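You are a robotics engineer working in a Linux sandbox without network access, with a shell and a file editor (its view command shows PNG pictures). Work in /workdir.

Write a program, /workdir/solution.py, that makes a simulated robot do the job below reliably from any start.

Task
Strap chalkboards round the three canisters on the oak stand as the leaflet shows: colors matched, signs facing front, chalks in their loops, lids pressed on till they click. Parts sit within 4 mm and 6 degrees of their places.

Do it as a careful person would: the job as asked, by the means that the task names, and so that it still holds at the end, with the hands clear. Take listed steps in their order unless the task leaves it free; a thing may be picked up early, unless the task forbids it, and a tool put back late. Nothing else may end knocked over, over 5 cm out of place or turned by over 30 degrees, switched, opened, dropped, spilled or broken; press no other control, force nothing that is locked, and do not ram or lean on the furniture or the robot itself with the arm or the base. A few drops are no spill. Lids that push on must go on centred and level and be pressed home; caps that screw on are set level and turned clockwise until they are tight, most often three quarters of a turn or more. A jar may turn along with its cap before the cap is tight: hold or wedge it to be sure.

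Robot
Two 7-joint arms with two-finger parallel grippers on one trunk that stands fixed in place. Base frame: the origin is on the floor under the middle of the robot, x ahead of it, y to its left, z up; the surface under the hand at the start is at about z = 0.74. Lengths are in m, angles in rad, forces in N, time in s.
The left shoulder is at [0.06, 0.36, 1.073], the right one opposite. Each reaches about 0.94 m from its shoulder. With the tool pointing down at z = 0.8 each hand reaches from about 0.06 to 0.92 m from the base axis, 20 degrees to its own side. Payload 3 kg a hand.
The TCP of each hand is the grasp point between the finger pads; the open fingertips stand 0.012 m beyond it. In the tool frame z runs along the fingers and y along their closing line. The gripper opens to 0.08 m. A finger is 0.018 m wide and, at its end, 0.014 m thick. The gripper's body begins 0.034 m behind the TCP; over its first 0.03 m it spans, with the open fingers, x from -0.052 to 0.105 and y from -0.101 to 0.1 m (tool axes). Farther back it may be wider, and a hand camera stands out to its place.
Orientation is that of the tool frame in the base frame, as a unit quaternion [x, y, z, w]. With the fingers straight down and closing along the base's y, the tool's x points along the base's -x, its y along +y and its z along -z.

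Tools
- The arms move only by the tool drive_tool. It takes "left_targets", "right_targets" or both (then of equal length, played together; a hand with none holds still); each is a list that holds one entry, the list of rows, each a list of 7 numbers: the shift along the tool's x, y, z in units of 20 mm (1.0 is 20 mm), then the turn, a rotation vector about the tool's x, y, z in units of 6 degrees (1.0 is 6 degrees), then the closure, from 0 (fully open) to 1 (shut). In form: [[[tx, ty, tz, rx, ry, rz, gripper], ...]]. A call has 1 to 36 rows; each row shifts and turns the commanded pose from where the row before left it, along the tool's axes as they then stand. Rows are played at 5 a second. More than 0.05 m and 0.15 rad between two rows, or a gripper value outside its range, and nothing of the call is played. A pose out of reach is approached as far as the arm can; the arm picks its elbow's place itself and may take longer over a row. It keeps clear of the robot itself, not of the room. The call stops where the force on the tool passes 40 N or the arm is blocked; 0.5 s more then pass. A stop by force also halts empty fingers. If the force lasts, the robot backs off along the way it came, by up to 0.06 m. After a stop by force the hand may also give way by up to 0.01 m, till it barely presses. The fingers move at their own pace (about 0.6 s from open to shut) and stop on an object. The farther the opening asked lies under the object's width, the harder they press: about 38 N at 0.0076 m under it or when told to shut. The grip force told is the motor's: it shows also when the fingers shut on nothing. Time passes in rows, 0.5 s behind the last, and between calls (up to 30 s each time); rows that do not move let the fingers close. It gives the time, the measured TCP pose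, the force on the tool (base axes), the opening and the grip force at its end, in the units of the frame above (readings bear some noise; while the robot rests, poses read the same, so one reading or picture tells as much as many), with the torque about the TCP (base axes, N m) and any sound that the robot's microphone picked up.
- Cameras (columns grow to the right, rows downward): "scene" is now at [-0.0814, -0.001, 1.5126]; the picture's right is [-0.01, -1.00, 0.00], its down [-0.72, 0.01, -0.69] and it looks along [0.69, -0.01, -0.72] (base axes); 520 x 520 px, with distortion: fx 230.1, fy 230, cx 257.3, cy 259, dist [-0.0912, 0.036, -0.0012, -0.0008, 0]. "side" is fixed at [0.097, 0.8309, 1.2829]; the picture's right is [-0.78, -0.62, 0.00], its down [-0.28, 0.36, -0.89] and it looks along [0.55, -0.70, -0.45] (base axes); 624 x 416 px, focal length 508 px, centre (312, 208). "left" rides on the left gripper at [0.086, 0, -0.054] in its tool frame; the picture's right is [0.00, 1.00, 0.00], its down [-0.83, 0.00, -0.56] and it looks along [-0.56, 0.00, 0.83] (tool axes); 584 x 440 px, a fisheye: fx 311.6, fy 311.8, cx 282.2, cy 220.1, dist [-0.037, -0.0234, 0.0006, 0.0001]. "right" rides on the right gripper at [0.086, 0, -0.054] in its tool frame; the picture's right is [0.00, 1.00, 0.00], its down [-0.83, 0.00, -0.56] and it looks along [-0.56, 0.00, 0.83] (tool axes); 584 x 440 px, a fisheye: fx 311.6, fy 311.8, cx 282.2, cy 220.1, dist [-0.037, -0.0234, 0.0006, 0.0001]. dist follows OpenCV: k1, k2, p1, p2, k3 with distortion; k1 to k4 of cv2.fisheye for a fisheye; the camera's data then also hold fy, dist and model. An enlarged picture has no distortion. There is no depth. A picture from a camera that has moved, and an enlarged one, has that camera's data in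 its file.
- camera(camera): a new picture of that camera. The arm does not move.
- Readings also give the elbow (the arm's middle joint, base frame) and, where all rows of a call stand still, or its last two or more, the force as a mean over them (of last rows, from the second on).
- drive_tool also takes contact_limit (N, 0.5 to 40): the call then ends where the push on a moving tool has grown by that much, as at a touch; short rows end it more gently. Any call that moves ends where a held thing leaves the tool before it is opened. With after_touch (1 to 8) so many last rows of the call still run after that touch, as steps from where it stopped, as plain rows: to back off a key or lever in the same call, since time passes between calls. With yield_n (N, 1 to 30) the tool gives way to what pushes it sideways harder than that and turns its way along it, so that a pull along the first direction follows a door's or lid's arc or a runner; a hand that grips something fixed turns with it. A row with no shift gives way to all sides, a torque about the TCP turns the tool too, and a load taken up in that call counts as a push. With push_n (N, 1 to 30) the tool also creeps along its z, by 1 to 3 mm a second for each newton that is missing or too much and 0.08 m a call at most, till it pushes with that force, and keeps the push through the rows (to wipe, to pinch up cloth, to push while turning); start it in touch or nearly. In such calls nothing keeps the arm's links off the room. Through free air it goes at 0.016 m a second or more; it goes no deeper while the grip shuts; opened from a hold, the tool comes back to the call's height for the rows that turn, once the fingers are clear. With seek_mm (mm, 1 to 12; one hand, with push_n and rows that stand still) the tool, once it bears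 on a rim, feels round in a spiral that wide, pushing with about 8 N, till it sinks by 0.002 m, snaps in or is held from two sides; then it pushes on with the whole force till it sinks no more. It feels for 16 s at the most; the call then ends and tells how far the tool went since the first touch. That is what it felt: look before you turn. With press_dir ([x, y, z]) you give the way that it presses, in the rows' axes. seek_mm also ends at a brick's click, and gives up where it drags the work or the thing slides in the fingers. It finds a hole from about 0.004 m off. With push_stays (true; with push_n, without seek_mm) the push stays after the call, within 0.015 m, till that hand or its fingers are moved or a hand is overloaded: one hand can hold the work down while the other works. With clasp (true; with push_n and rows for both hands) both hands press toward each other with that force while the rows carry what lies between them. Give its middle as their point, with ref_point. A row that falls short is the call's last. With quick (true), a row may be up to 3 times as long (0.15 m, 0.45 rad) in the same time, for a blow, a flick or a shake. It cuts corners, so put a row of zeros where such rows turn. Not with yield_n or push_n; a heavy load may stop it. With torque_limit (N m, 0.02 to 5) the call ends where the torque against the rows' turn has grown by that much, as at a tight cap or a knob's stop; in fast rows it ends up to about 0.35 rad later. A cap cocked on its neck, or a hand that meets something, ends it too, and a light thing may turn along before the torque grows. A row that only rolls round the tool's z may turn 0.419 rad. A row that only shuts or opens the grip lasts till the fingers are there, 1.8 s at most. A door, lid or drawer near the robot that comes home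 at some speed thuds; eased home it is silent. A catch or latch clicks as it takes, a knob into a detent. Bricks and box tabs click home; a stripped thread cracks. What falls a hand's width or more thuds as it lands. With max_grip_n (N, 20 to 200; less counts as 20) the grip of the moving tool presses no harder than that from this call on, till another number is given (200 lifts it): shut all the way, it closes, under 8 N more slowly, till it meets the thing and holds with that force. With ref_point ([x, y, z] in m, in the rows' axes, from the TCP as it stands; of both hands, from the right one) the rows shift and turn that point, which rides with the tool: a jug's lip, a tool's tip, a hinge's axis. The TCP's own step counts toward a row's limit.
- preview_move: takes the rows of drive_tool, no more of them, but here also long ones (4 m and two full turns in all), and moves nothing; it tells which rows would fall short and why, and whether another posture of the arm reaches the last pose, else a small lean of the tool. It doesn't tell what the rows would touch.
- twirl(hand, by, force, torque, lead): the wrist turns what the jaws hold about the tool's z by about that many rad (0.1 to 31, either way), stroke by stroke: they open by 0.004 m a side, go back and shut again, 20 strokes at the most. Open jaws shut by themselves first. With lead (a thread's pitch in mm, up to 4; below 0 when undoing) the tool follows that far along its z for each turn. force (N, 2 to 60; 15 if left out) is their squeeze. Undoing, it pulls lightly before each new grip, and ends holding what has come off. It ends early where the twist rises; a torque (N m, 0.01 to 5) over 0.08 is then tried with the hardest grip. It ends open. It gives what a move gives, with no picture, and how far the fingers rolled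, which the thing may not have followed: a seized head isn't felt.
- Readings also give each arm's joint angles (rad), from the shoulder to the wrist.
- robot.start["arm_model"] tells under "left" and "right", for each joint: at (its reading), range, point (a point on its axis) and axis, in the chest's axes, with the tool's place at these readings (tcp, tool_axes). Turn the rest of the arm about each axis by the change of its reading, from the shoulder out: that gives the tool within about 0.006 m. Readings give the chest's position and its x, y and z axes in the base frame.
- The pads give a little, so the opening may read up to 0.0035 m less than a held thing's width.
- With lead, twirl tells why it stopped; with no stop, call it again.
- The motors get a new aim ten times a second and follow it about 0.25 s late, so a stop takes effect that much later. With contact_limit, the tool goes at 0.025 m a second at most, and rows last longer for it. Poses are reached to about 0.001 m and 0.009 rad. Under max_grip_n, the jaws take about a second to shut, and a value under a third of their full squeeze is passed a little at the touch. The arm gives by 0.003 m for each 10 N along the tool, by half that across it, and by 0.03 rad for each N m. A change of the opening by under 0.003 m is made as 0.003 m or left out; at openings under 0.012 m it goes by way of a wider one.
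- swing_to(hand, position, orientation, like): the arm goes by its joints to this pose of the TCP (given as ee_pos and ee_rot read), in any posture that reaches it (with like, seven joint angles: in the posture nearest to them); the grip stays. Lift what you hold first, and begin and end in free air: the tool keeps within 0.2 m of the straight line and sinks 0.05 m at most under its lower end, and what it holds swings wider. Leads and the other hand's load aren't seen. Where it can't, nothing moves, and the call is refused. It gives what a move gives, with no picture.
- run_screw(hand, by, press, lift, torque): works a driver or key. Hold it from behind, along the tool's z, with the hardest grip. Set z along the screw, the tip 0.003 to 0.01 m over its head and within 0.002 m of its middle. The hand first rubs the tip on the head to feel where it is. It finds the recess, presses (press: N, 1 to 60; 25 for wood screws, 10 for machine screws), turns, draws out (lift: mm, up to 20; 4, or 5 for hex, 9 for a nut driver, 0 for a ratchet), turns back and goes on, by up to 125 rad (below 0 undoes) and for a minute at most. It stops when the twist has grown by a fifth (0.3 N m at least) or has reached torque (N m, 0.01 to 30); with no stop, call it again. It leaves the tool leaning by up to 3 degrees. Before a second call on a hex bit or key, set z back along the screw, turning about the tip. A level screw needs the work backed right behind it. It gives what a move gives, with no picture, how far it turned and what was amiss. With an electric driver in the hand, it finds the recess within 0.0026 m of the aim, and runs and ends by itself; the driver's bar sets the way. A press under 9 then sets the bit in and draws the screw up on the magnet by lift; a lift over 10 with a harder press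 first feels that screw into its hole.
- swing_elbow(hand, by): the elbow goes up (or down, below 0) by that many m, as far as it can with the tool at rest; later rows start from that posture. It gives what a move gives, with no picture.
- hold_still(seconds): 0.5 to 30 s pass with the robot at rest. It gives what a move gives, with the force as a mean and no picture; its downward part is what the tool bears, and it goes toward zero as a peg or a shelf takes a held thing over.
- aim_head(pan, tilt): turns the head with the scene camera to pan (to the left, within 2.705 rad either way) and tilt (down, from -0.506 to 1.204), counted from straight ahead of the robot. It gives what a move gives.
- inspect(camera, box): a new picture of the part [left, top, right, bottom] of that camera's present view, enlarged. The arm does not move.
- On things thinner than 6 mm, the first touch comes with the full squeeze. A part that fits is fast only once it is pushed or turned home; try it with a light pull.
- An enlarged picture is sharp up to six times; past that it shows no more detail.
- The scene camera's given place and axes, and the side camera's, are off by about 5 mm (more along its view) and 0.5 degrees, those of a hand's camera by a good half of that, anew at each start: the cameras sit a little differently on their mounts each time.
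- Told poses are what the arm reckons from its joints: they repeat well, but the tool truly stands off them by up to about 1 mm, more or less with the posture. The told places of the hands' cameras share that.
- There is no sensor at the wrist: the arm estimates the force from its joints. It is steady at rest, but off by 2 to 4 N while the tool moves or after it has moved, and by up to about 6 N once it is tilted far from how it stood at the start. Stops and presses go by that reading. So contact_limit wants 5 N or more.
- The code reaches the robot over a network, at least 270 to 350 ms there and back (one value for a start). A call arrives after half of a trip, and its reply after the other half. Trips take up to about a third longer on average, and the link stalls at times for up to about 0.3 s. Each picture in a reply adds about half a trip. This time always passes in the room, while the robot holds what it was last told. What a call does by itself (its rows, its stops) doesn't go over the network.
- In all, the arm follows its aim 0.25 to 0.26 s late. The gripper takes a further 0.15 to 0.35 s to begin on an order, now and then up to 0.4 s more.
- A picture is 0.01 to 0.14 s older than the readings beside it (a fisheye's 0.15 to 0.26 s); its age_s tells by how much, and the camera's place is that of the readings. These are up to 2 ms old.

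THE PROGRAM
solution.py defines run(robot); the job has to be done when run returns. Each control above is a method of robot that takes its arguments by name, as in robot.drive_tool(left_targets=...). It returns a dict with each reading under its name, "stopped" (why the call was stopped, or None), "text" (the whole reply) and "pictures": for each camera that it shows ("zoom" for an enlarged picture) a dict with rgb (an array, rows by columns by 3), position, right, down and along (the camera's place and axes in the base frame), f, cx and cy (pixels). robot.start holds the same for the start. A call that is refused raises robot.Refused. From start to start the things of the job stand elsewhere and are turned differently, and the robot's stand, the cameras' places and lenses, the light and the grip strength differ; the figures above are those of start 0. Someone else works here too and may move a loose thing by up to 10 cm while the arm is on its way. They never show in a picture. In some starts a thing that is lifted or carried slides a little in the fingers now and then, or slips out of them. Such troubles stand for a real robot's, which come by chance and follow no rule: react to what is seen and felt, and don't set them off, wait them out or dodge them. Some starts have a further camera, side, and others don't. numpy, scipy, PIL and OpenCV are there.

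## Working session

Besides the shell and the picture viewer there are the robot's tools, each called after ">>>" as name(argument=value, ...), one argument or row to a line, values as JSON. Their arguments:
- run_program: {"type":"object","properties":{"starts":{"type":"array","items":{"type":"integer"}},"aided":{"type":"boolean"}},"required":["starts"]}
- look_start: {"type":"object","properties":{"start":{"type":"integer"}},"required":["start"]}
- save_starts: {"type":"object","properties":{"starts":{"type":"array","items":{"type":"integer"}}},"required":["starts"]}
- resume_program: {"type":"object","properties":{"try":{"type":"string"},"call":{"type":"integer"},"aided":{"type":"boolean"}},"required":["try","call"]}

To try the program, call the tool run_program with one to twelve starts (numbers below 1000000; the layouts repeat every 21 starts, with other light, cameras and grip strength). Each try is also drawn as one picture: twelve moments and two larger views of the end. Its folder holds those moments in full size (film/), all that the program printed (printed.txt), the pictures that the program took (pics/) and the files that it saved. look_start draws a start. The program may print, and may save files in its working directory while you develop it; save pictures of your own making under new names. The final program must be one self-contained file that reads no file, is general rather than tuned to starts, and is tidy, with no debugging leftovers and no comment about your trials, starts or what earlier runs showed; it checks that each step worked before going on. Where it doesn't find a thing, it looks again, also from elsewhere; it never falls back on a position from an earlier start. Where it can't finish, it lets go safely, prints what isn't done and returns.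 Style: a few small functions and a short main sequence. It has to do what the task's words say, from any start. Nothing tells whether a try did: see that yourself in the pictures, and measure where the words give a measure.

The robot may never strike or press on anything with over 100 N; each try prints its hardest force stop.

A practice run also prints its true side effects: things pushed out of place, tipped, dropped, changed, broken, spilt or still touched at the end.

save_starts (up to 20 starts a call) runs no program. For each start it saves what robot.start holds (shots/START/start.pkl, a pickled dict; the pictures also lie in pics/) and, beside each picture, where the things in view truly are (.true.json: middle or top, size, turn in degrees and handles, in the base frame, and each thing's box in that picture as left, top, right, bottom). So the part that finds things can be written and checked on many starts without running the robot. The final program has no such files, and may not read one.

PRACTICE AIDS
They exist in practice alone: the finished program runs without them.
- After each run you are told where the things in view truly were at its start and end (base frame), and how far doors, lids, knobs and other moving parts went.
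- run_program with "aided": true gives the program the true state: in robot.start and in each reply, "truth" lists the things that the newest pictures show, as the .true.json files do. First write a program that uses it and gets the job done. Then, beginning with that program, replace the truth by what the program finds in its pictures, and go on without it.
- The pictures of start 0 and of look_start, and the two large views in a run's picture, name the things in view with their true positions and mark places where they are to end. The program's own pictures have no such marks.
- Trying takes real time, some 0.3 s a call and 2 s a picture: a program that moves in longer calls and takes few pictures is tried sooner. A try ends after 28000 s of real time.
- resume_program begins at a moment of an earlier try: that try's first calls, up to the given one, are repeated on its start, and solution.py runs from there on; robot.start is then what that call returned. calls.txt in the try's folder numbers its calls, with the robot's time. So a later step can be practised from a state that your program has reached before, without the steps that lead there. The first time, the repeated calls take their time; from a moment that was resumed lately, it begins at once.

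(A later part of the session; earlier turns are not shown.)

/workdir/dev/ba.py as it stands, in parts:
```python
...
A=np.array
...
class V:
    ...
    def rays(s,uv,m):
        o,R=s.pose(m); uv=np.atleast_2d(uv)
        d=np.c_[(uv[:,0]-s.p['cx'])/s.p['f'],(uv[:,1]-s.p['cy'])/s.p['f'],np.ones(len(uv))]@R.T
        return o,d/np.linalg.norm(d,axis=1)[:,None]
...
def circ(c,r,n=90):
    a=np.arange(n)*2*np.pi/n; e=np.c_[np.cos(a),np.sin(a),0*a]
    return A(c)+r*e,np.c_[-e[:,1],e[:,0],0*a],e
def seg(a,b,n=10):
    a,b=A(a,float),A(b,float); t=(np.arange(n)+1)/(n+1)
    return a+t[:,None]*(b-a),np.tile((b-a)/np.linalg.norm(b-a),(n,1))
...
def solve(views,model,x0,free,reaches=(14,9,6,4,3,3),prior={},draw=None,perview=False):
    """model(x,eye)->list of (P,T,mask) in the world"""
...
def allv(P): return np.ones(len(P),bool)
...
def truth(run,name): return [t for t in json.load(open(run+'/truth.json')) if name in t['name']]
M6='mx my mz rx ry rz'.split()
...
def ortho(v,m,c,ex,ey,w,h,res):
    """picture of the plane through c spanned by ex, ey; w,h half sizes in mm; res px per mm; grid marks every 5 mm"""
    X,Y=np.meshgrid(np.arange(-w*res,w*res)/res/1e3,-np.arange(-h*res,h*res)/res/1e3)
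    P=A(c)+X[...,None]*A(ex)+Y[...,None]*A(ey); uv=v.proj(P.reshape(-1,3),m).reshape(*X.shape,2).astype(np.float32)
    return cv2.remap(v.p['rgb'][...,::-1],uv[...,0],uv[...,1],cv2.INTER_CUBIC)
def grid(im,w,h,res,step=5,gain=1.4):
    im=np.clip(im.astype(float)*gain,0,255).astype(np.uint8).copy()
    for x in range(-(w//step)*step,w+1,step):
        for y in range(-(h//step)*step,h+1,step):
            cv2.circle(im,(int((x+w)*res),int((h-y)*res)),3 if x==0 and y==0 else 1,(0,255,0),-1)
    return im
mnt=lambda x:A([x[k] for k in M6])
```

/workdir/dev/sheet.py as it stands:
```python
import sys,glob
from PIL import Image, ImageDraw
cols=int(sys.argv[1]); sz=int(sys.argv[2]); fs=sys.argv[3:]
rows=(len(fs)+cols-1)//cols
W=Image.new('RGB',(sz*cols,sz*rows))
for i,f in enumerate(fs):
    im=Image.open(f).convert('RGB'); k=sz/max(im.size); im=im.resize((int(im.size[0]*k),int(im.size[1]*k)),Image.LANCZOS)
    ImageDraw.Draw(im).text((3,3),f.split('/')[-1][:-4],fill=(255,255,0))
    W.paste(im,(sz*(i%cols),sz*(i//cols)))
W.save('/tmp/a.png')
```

```bash
cd /workdir; R=$(ls -dt runs/*|head -1); grep -v ^zoom $R/log.txt | sed -e 's/deg \[[^]]*\]//' -e 's/T \[[^]]*\]//' -e 's/None \[\]//' -e 's/err mm//' -e 's/^go //' | cut -c1-330 | tr -s ' '; python3 dev/sheet.py 4 480 $R/{scene_l,scene_r,lid_hover,lid_side,can_pre,can_hover,strap_hover,strap_side2,board_hover_f,board_hover,board_side,board_scene}.png
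```

```text
right t 3.7 [ 0.3 -0.7 1.1] [1.2 1.4 0.2] F [-0.6, 0.5, -0.1] gap 0.08 0.1 
left t 8.5 [0.3 0.7 1.1] [0.1 0.2 0.2] F [0.6, 0.6, 0.1] gap 0.08 0.0 
left t 15.9 [0.5378 0.3446 0.9175] [0.3 0.5 1.9] F [-1.0, 1.2, 0.2] gap 0.08 0.0 
left t 18.3 [0.5378 0.3446 0.7875] [-0.8 0. -1.4] F [-0.9, 0.2, 1.0] gap 0.044 0.2 
left t 20.0 [0.5378 0.3446 0.7685] [ 0.1 0.1 -0.5] F [0.5, 0.4, -0.6] gap 0.044 0.0 
left t 22.2 [0.5379 0.3448 0.768 ] [0. 0. 0.2] F [0.5, 0.3, -0.6] gap 0.0 28.5 
left t 24.4 [0.5378 0.3446 0.8875] [ 0.7 -1. 0.6] F [-0.7, -0.2, 0.8] gap 0.0 28.4 
left t 26.2 [0.536 0.186 0.8775] [ 0.1 0.4 -0.8] F [-0.7, -1.1, 1.2] gap 0.0 28.6 
left t 30.1 [0.536 0.186 0.8595] [0.2 0.3 0.5] F [-0.2, 0.4, 2.3] gap 0.0 28.9 
left t 33.9 [0.536 0.186 0.8455] [-0.5 0.4 -0.2] F [0.5, 1.2, 1.1] gap 0.0 29.1 
 truth [('pink knobbed lid', [0.591, 0.402, 0.758], 1.0, 0)]
left t 37.0 [0.5355 0.1864 0.8433] [ 0. 0.3 -0.5] F [0.2, 1.3, 0.7] gap 0.0 28.7 
left t 38.8 [0.5355 0.1867 0.8408] [ 0.3 -0.2 -0.3] F [0.8, 1.5, 0.7] gap 0.0 29.2 
left t 40.6 [0.5358 0.1865 0.8385] [-0.1 0.3 0.6] F [0.6, 1.8, 1.1] gap 0.0 28.1 
left t 42.5 [0.5357 0.1868 0.8371] [0.1 0. 0. ] F [0.8, 1.6, 1.4] gap 0.0 28.6 
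left t 44.3 [0.5358 0.1868 0.8351] [ 0. -0.2 -0.4] F [0.4, 1.8, 1.6] gap 0.0 28.4 
left t 46.7 [0.5358 0.1866 0.8347] [ 0.2 -0.2 -38.7] F [-0.6, -0.6, 1.8] gap 0.0 28.5 stopped in row 8 (left hand): the force on the tool passed its limit at 40 N (the readings are from after the stop); the commanded pose is now the measured one ['stops so far: 1, the hardest at 40 N', 'stopped in row 8 (left hand): the for
 truth [('pink knobbed lid', [0.591, 0.402, 0.758], 1.0, 0)]
left t 53.7 [0.536 0.1864 0.796 ] [0.1 0. 0. ] F [-0.2, -0.6, 1.4] gap 0.0194 0.1 None ['stops so far: 1, the hardest at 40 N']
left t 55.8 [0.5378 0.3446 0.9675] [ 0.1 0.1 -0.5] F [-0.4, -1.0, -1.4] gap 0.0194 0.0 None ['stops so far: 1, the hardest at 40 N']
 truth [('pink knobbed lid', [0.591, 0.402, 0.758], 1.0, 0)]
left t 58.3 [0.658 0.2355 0.942 ] [ 1. -0.8 -0. ] F [0.5, -0.1, -0.2] gap 0.0194 0.1 None ['stops so far: 1, the hardest at 40 N']
left t 59.8 [0.658 0.2355 0.847 ] [ 7.4 1.1 46. ] F [0.8, 1.5, 5.4] gap 0.0191 0.1 stopped in row 3 (left hand): the force on the tool passed its limit at 58 N (the readings are from after the stop); the commanded pose is now the measured one ['stops so far: 2, the hardest at 58 N', 'stopped in row 3 (left hand): the force 
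left t 61.9 [0.658 0.2355 0.822 ] [ 7.4 1.5 71. ] F [-0.1, 0.4, 3.5] gap 0.0192 0.1 stopped in row 3 (left hand): the force on the tool changed by as much as was asked; the commanded pose now lies on the row's line, as far along as the tool got ['stops so far: 2, the hardest at 58 N', "stopped in row 3 (left hand): the forc
left t 64.6 [0.6654 0.237 0.893 ] [-0.1 -1.1 -0.3] F [-0.2, -0.6, 1.4] gap 0.0 31.0 None ['stops so far: 2, the hardest at 58 N']
 truth [('green enamel canister', [0.656, 0.197, 0.785], -95.0, 0)]
left t 67.0 [0.658 0.2355 0.942 ] [0.7 1. 0.2] F [-0.8, -0.6, -0.6] gap 0.0 30.7 None ['stops so far: 2, the hardest at 58 N']
 truth [('green enamel canister', [0.656, 0.195, 0.785], -96.0, 0)]
left t 69.3 [0.7452 0.0684 0.952 ] [ 0. -0.2 0.2] F [-1.3, -0.4, 0.7] gap 0.0 30.5 None ['stops so far: 2, the hardest at 58 N']
left t 71.0 [0.7452 0.0684 0.857 ] [ 0.1 -0.4 -0.2] F [0.7, -1.0, 0.8] gap 0.0 31.0 None ['stops so far: 2, the hardest at 58 N']
 truth [('green enamel canister', [0.656, 0.195, 0.785], -96.0, 0)]
left t 74.4 [0.7452 0.0684 0.842 ] [0.5 0.8 0.3] F [-1.1, -0.5, 0.4] gap 0.0 30.7 None ['stops so far: 2, the hardest at 58 N']
left t 76.8 [0.7452 0.0684 0.827 ] [-0.5 -0.7 -0.2] F [0.8, -0.5, 0.5] gap 0.0 30.9 None ['stops so far: 2, the hardest at 58 N']
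 truth [('green enamel canister', [0.656, 0.195, 0.785], -96.0, 0)]
left t 79.4 [0.7447 0.0677 0.8268] [0. 0. 0.2] F [0.8, -0.5, 0.5] gap 0.016 0.0 None ['stops so far: 2, the hardest at 58 N']
left t 81.0 [0.7452 0.0684 0.952 ] [-0.3 1.2 -0.8] F [-0.3, -0.2, 1.6] gap 0.016 0.1 None ['stops so far: 2, the hardest at 58 N']
 truth [('green enamel canister', [0.656, 0.195, 0.785], -96.0, 0)]
left t 87.1 [0.3 0.7 1.1] [-0.9 -2.1 -1.8] F [0.0, -0.6, 0.7] gap 0.016 0.0 None ['stops so far: 2, the hardest at 58 N']
right t 90.6 [ 0.5389 -0.5279 0.954 ] [-1.9 -1.5 0.2] F [0.7, -0.3, -0.4] gap 0.036 0.0 None ['stops so far: 2, the hardest at 58 N']
right t 93.2 [ 0.5389 -0.5279 0.854 ] [1.1 0.5 0.5] F [0.1, -0.4, 1.6] gap 0.036 0.1 None ['stops so far: 2, the hardest at 58 N']
right t 94.6 [ 0.5389 -0.5279 0.774 ] [-0.4 0.3 -0.2] F [-0.2, 0.9, 0.0] gap 0.036 0.0 None ['stops so far: 2, the hardest at 58 N']
right t 96.3 [ 0.5389 -0.5279 0.754 ] [ 0.2 0.3 -0.2] F [0.6, -0.6, 0.6] gap 0.036 0.1 None ['stops so far: 2, the hardest at 58 N']
right t 98.5 [ 0.5391 -0.5276 0.7538] [ 0.2 -0.1 0.1] F [0.7, -0.7, 0.5] gap 0.0221 41.6 None ['stops so far: 2, the hardest at 58 N']
right t 100.5 [ 0.5389 -0.5279 0.954 ] [-0.8 -0.9 -0.1] F [0.5, -0.5, 0.1] gap 0.0221 42.1 None ['stops so far: 2, the hardest at 58 N']
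 truth [('leather strap', [0.905, -0.341, 0.749], -106.0, 0), ('leather strap', [0.736, -0.423, 0.749], -111.0, 0), ('leather strap', [0.583, -0.509, 0.949], -57.0, 0)]
right t 106.2 [0.6044 0.2069 0.939 ] [-0.3 0.1 2.7] F [0.3, 1.3, 0.1] gap 0.0221 42.2 None ['stops so far: 2, the hardest at 58 N']
right t 107.9 [0.6044 0.2069 0.859 ] [ 0.6 -0.5 0.1] F [0.1, 0.4, 1.7] gap 0.0221 41.7 None ['stops so far: 2, the hardest at 58 N']
right t 111.7 [0.6044 0.2069 0.847 ] [-0.2 -0. -0. ] F [0.6, -0.2, -0.1] gap 0.0221 41.6 None ['stops so far: 2, the hardest at 58 N']
right t 117.4 [0.6044 0.2069 0.799 ] [0.4 0.6 7. ] F [-0.6, -0.4, 2.6] gap 0.0221 42.0 stopped in row 24 (right hand): the force on the tool changed by as much as was asked; the commanded pose now lies on the row's line, as far along as the tool got ['stops so far: 2, the hardest at 58 N', "stopped in row 24 (right hand): the
 truth [('leather strap', [0.905, -0.341, 0.749], -106.0, 0), ('leather strap', [0.736, -0.423, 0.749], -111.0, 0), ('leather strap', [0.65, 0.19, 0.801], -102.0, 1)]
right t 120.6 [0.6048 0.2075 0.806 ] [0. 0. 0.] F [-0.6, -0.3, 2.7] gap 0.0322 0.1 None ['stops so far: 2, the hardest at 58 N']
right t 122.3 [0.6044 0.2069 0.959 ] [-0.3 -0.2 -0.4] F [0.5, 0.7, -0.7] gap 0.0322 0.1 None ['stops so far: 2, the hardest at 58 N']
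 truth [('leather strap', [0.905, -0.341, 0.749], -106.0, 0), ('leather strap', [0.736, -0.423, 0.749], -111.0, 0), ('leather strap', [0.65, 0.19, 0.801], -102.0, 0)]
right t 126.4 [ 0.497 -0.143 0.9315] [-1.6 -0.4 0.2] F [1.1, 1.4, 1.1] gap 0.0202 0.1 None ['stops so far: 2, the hardest at 58 N']
right t 127.9 [ 0.497 -0.143 0.8515] [0.6 0.1 0.2] F [1.7, -0.4, 1.6] gap 0.0202 0.1 None ['stops so far: 2, the hardest at 58 N']
right t 129.7 [ 0.497 -0.143 0.8315] [ 0. -0.3 0.8] F [1.8, 0.6, 1.1] gap 0.0202 0.1 None ['stops so far: 2, the hardest at 58 N']
right t 132.0 [ 0.497 -0.1433 0.8323] [ 0.1 -0.1 0. ] F [1.9, 0.6, 1.2] gap 0.003 41.6 None ['stops so far: 2, the hardest at 58 N']
 truth [('green bordered chalkboard', [0.5, -0.142, 0.8], -90.0, 0)]
right t 134.5 [ 0.497 -0.143 0.8615] [-0.5 0.7 0.1] F [0.0, 1.1, -1.7] gap 0.003 42.5 None ['stops so far: 2, the hardest at 58 N']
right t 135.8 [ 0.497 -0.143 0.9315] [ 0.6 -0.1 0.3] F [0.5, 0.1, -1.6] gap 0.003 42.3 None ['stops so far: 2, the hardest at 58 N']
 truth [('green bordered chalkboard', [0.501, -0.142, 0.9], -90.0, 0)]
right t 139.1 [0.6019 0.2075 0.9265] [ 0.2 -0.1 0.9] F [1.0, 0.3, 0.7] gap 0.003 42.0 None ['stops so far: 2, the hardest at 58 N']
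right t 140.6 [0.6019 0.2075 0.8865] [-0.5 0.3 -1.3] F [1.9, -0.5, -0.4] gap 0.003 41.4 None ['stops so far: 2, the hardest at 58 N']
right t 144.7 [0.6019 0.2075 0.9265] [-0.3 0.2 0.6] F [0.6, -0.2, -0.7] gap 0.003 42.6 None ['stops so far: 2, the hardest at 58 N']
right t 148.2 [ 0.497 -0.143 0.9315] [ 1. 0.7 -0.3] F [0.6, 1.5, 0.6] gap 0.003 41.9 None ['stops so far: 2, the hardest at 58 N']
right t 150.2 [ 0.497 -0.143 0.8535] [-0.1 -1. 0. ] F [1.1, 0.7, 1.2] gap 0.003 42.0 None ['stops so far: 2, the hardest at 58 N']
right t 153.7 [ 0.497 -0.143 0.8315] [-0.2 -0.1 3.7] F [0.9, -0.1, 1.8] gap 0.003 42.4 stopped in row 12 (right hand): the force on the tool changed by as much as was asked; the commanded pose now lies on the row's line, as far along as the tool got ['stops so far: 2, the hardest at 58 N', "stopped in row 12 (right hand):
right t 155.7 [ 0.4968 -0.1431 0.8352] [0. 0. 0.] F [1.0, 0.0, 1.5] gap 0.02 0.1 None ['stops so far: 2, the hardest at 58 N']
right t 157.3 [ 0.497 -0.143 0.9315] [-0.3 0. 0.7] F [-0.4, 0.3, 1.2] gap 0.02 0.0 None ['stops so far: 2, the hardest at 58 N']
right t 159.5 [ 0.7698 -0.1258 0.921 ] [ 0.2 0.4 -1.1] F [0.7, 0.1, -1.4] gap 0.02 0.0 None ['stops so far: 2, the hardest at 58 N']
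right t 161.2 [ 0.7698 -0.1258 0.791 ] [-0.1 -0.1 -0.4] F [0.4, 0.4, 0.4] gap 0.02 0.1 None ['stops so far: 2, the hardest at 58 N']
right t 162.8 [ 0.7698 -0.1258 0.771 ] [-0.4 -0.4 0.4] F [0.8, -0.2, 1.8] gap 0.02 0.1 None ['stops so far: 2, the hardest at 58 N']
right t 165.1 [ 0.7694 -0.1262 0.7714] [0.1 1.2 0.2] F [2.8, -0.1, 1.4] gap 0.0079 42.4 None ['stops so far: 2, the hardest at 58 N']
right t 167.3 [ 0.7698 -0.1258 0.779 ] [ 0.1 -0.7 -0.5] F [0.8, 0.1, -5.6] gap 0.0079 41.6 None ['stops so far: 2, the hardest at 58 N']
 truth [('oak stand', [0.722, -0.086, 0.765], -103.0, 0)]
right t 171.3 [ 0.7098 -0.1458 0.772 ] [-1. 0. -0.1] F [3.0, 0.6, -4.4] gap 0.0079 42.1 None ['stops so far: 2, the hardest at 58 N']
right t 173.3 [ 0.7088 -0.1458 0.7719] [ 0. 0. -0.1] F [3.4, 0.1, -0.7] gap 0.0199 0.0 None ['stops so far: 2, the hardest at 58 N']
right t 175.0 [ 0.7098 -0.1458 0.921 ] [-0.5 -0.2 0.9] F [0.7, -1.4, -1.6] gap 0.0199 0.1 None ['stops so far: 2, the hardest at 58 N']
 truth [('oak stand', [0.661, -0.105, 0.758], -103.0, 0)]
```

View /tmp/a.png

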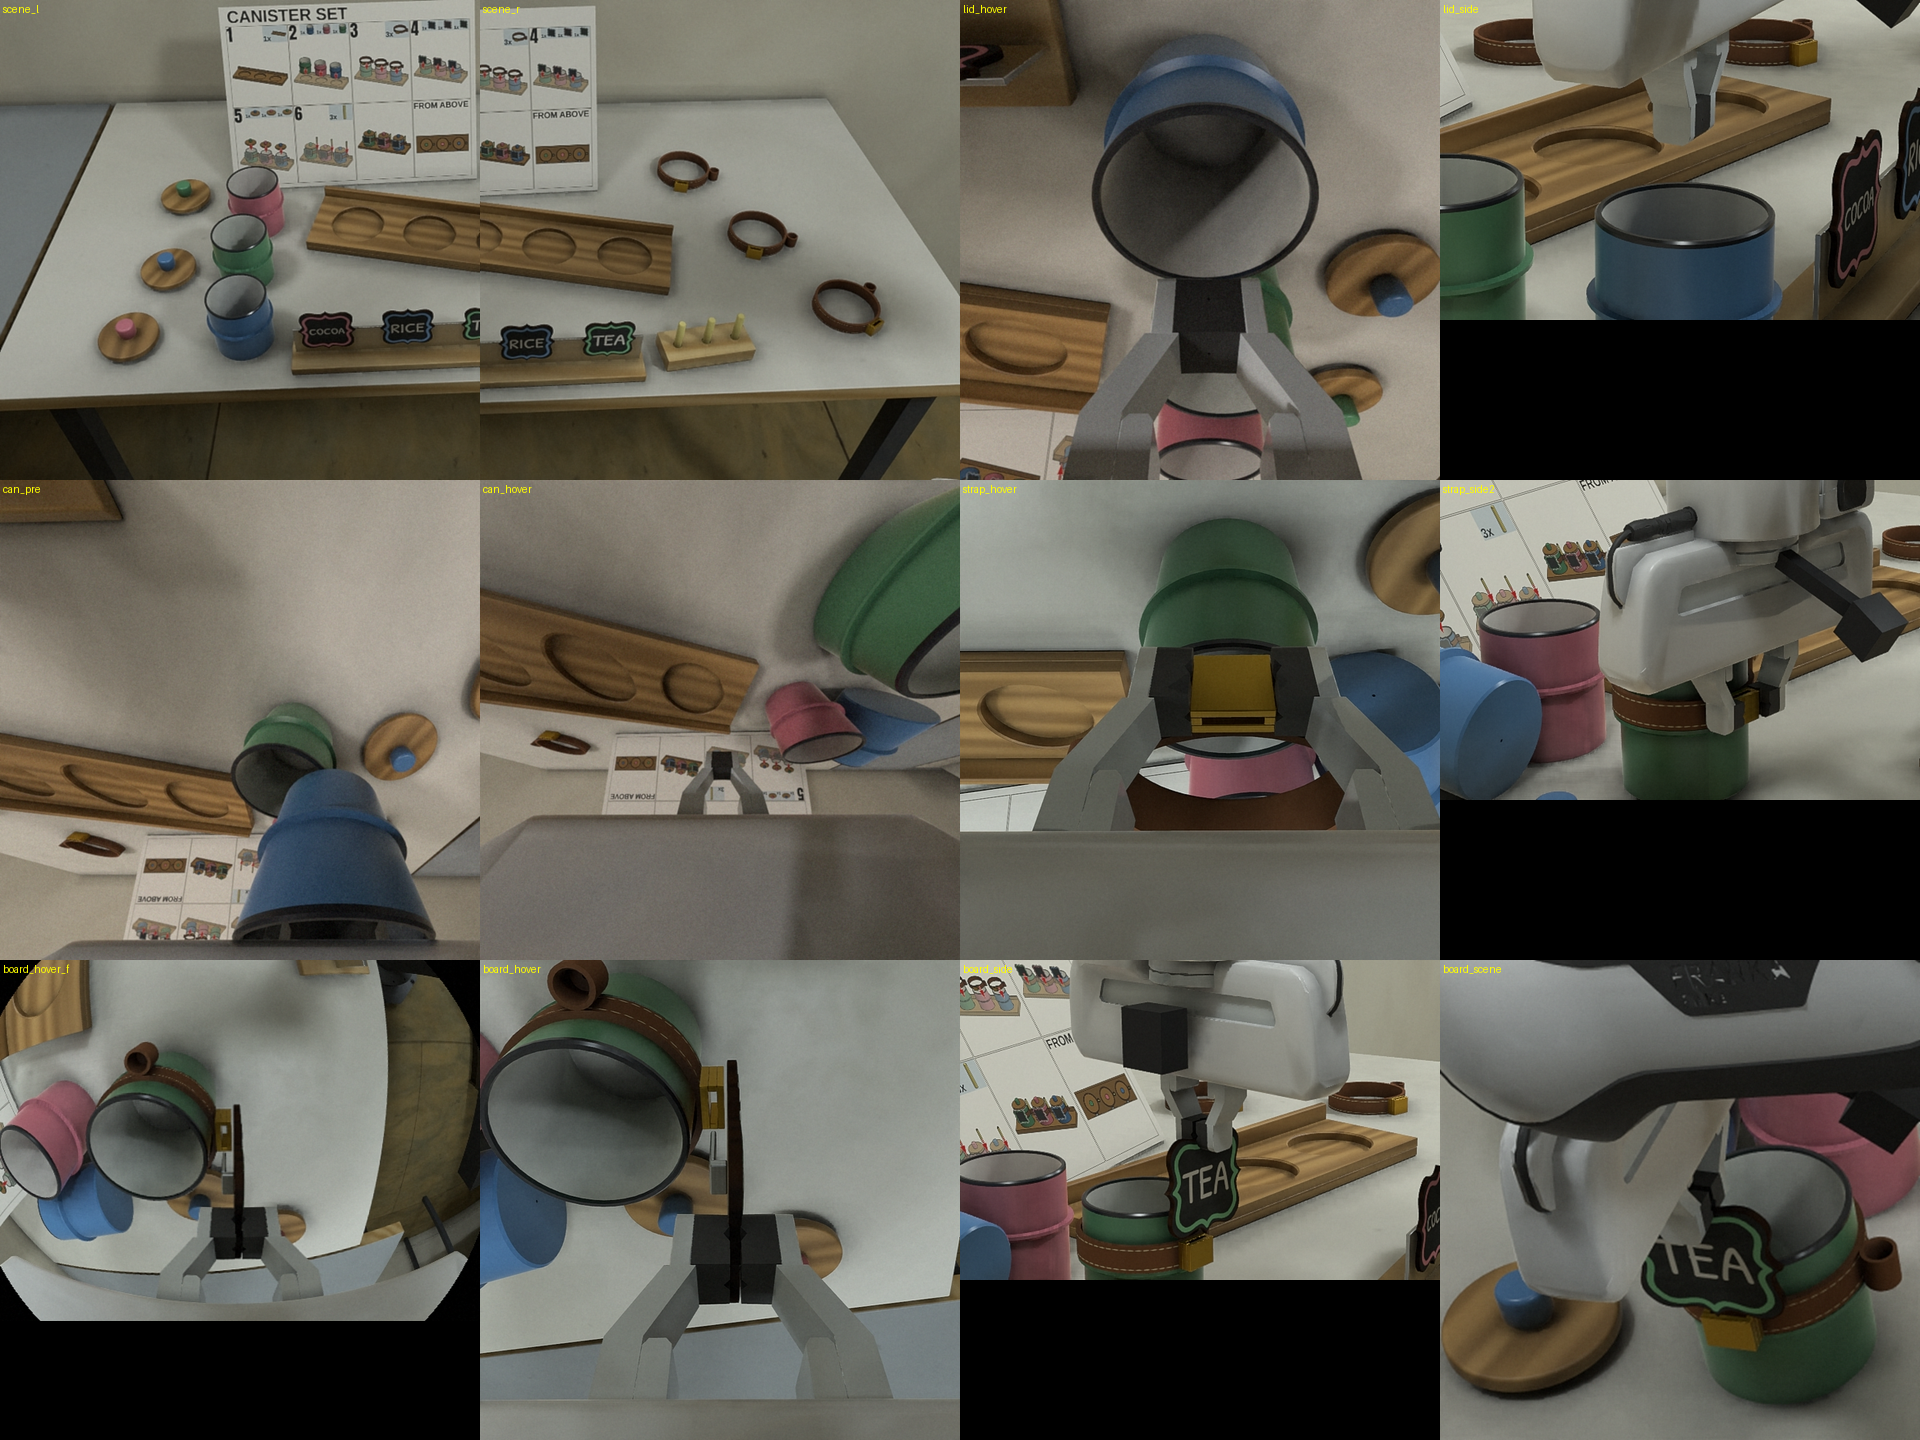

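```bash
cd /workdir/dev
cat > ba5.py <<'E'
from ba import *
mounts=pickle.load(open('mounts.pkl','rb'))
res=10
for run in ('/workdir/runs/006_start6','/workdir/runs/006_start12'):
  for name,h,f,hue in(('green','right','right_board_0',136),('blue','left','left_bblue_0',214),('pink','left','left_bpink_0',350)):
    m=mnt(mounts[run,h]); t=truth(run,name+' bordered')[0]; c=A(t['centre'],float); R=Rot.from_euler('z',t['yaw'],degrees=True).as_matrix()
    im=ortho(V(f'{run}/{f}.pkl'),m,c-R[:,1]*.005,R[:,0],[0,0,1],42,42,res)
    hsv=cv2.cvtColor(cv2.GaussianBlur(im,(0,0),2).astype(np.float32)/255,cv2.COLOR_BGR2HSV)
    chroma=hsv[...,1]*hsv[...,2]*(np.abs((hsv[...,0]-hue+180)%360-180)<28)
    n,lab,st,_=cv2.connectedComponentsWithStats((chroma>np.percentile(chroma,95)*0.5).astype(np.uint8)); k=1+st[1:,4].argmax()
    cs,_=cv2.findContours((lab==k).astype(np.uint8),cv2.RETR_CCOMP,cv2.CHAIN_APPROX_NONE); cs=sorted(cs,key=len)[-2:]
    M=cv2.moments(cs[1]); c0=A([M['m10'],M['m01']])/M['m00']
    ang=A([0,2,4,7,10,14,20,26,32,38,45])
    print(name,'centre',np.round((c0/res-42),2))
    for q in cs:
        p=(q[:,0]-c0)/res; a=np.degrees(np.arctan2(np.abs(p).min(1),np.abs(p).max(1))); r=np.hypot(*p.T)
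        print('   ',[round(float(np.mean(r[np.abs(a-x)<0.6])),1) for x in ang])
    # outline: where the dark face ends, lower half only
    v=hsv[...,2]; out=[]
    for x in ang:
        rr=[]
        for a in (270-x,270+x,180+x,360-x):
            s=np.arange(26,42,.1); X=c0[0]+s*res*np.cos(np.radians(a)); Y=c0[1]-s*res*np.sin(np.radians(a))
            pr=cv2.remap(v,X[None].astype(np.float32),Y[None].astype(np.float32),1)[0]; ins=cv2.remap((lab==k).astype(np.uint8),X[None].astype(np.float32),Y[None].astype(np.float32),0)[0]
            j=np.nonzero(ins)[0].max()+8; g=np.gradient(pr)[j:j+55]; rr.append(s[j+g.argmax()])
        out.append(round(float(np.median(rr[:2])),1))
    print('   ',out)
# chalk
def chalk(x,eye):
    E=[]
    for k in range(3):
        c=A([x[f'x{k}'],x[f'y{k}'],x['z']]); e=eye-c; P,T,N=circ(c,x['r']-0.0004,24); E.append((P,T,((eye-P)*N).sum(1)<0))
        a=np.arctan2(e[1],e[0]); b=np.arccos(x['r']/np.hypot(*e[:2]))
        for s in(-1,1):
            p=c+x['r']*A([np.cos(a+s*b),np.sin(a+s*b),0]); P,T=seg(p-[0,0,.038],p,15); E.append((P,T,allv(P)))
    return E
for run in ('/workdir/runs/006_start6','/workdir/runs/006_start12'):
    x={k:mounts[run,'right'][k] for k in M6}|dict(z=.807,r=.0048)
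    for k,t in enumerate(truth(run,'yellow')): x[f'x{k}'],x[f'y{k}']=t['centre'][:2]
    x=solve([V(f) for f in sorted(glob.glob(run+'/right_chalk_*.pkl'))],chalk,x,[k for k in x if k not in M6],(10,8,6,4,3))
# fingers: rectify onto the plane of the pads' near side
ims=[]
for run,h in(('/workdir/runs/006_start6','right'),('/workdir/runs/006_start12','right'),('/workdir/runs/006_start6','left'),('/workdir/runs/006_start12','left')):
    v=V(f'{run}/{h}_fingers_1.pkl'); R=Rot.from_quat(v.p['quat']).as_matrix()
    ims.append(grid(ortho(v,mnt(mounts[run,h]),A(v.p['tcp'])+R[:,0]*.009,R[:,1],R[:,2],20,20,11),20,20,11))
cv2.imwrite('/tmp/f.png',np.hstack(ims))
v=V('/workdir/runs/007_start6/scene_l.pkl'); 
for u in((230,202),(515,195),(220+17,8),(515,6)): 
    o,d=v.rays(A(u,float),np.zeros(6)); print(u,o+d[0]*(0.742-o[2])/d[0,2])
E
python3 ba5.py; python3 sheet.py 2 900 /tmp/f.png ../runs/002_start0/pics/001_zoom.png; python3 -c "
import cv2,numpy as np
a=cv2.imread('/tmp/f.png'); b=cv2.imread('/workdir/runs/007_start6/film.png'); print(b.shape); cv2.imwrite('/tmp/a.png',a)"
```

```text
green centre [ 1.23 -0.63]
    [25.9, 25.3, 24.6, 24.0, 23.6, 23.7, 24.7, 26.8, 29.5, 31.4, 31.9]
    [30.1, 29.6, 28.5, 27.3, 26.7, 26.8, 28.3, 30.8, 33.0, 34.5, 34.8]
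    [33.5, 32.1, 31.1, 30.1, 29.6, 29.6, 31.0, 33.7, 36.8, 38.8, 39.5]
blue centre [ 0.48 -0.26]
    [26.8, 26.3, 25.7, 24.9, 24.6, 24.7, 25.6, 27.9, 30.6, 32.6, 33.2]
    [31.2, 30.7, 29.6, 28.4, 27.7, 27.8, 29.3, 31.9, 34.3, 35.8, 36.2]
    [34.8, 33.5, 32.4, 31.3, 30.8, 30.8, 32.3, 35.1, 38.3, 40.4, 41.1]
pink centre [0.47 0.72]
    [27.9, 27.3, 26.6, 25.9, 25.6, 25.6, 26.6, 28.9, 31.9, 33.9, 34.4]
    [32.6, 32.1, 31.0, 29.5, 28.9, 28.9, 30.5, 33.2, 35.8, 37.4, 37.7]
    [36.2, 34.8, 33.7, 32.5, 32.0, 32.0, 33.5, 36.4, 39.8, 41.9, 40.7]
green centre [0.76 0.57]
    [26.0, 25.4, 24.8, 24.1, 23.8, 23.8, 24.8, 26.9, 29.6, 31.5, 32.0]
    [30.3, 29.8, 28.6, 27.4, 26.8, 26.9, 28.4, 30.9, 33.2, 34.6, 35.0]
    [33.4, 32.2, 31.2, 30.1, 29.7, 29.7, 31.0, 33.8, 36.8, 38.9, 39.6]
blue centre [-0.88  0.39]
    [26.9, 26.4, 25.8, 25.0, 24.8, 24.8, 25.8, 28.0, 30.7, 32.7, 33.3]
    [31.4, 31.0, 29.9, 28.6, 27.9, 28.0, 29.5, 32.2, 34.6, 36.1, 36.5]
    [34.9, 33.6, 32.5, 31.5, 31.0, 31.0, 32.4, 35.3, 38.5, 40.6, 41.3]
pink centre [0.4  1.83]
    [28.0, 27.4, 26.7, 26.0, 25.7, 25.7, 26.7, 29.1, 32.0, 34.1, 34.5]
    [32.8, 32.3, 31.2, 29.7, 29.0, 29.1, 30.7, 33.4, 36.0, 37.5, 38.0]
    [36.3, 34.9, 33.8, 32.7, 32.1, 32.2, 33.6, 36.6, 40.0, 41.9, 39.9]
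median px 0.401 n 635
{'z': 805.88, 'r': 4.99, 'x0': 513.15, 'y0': -240.08, 'x1': 518.0, 'y1': -279.97, 'x2': 522.88, 'y2': -319.7}
median px 0.355 n 634
{'z': 806.11, 'r': 4.99, 'x0': 520.9, 'y0': -198.58, 'x1': 510.2, 'y1': -237.09, 'x2': 499.73, 'y2': -275.65}
(230, 202) [0.87941842 0.28140849 0.742     ]
(515, 195) [ 0.87387144 -0.18325564  0.742     ]
(237, 8) [1.58924071 0.37058245 0.742     ]
(515, 6) [ 1.5669312  -0.27251749  0.742     ]
(1000, 1280, 3)
```

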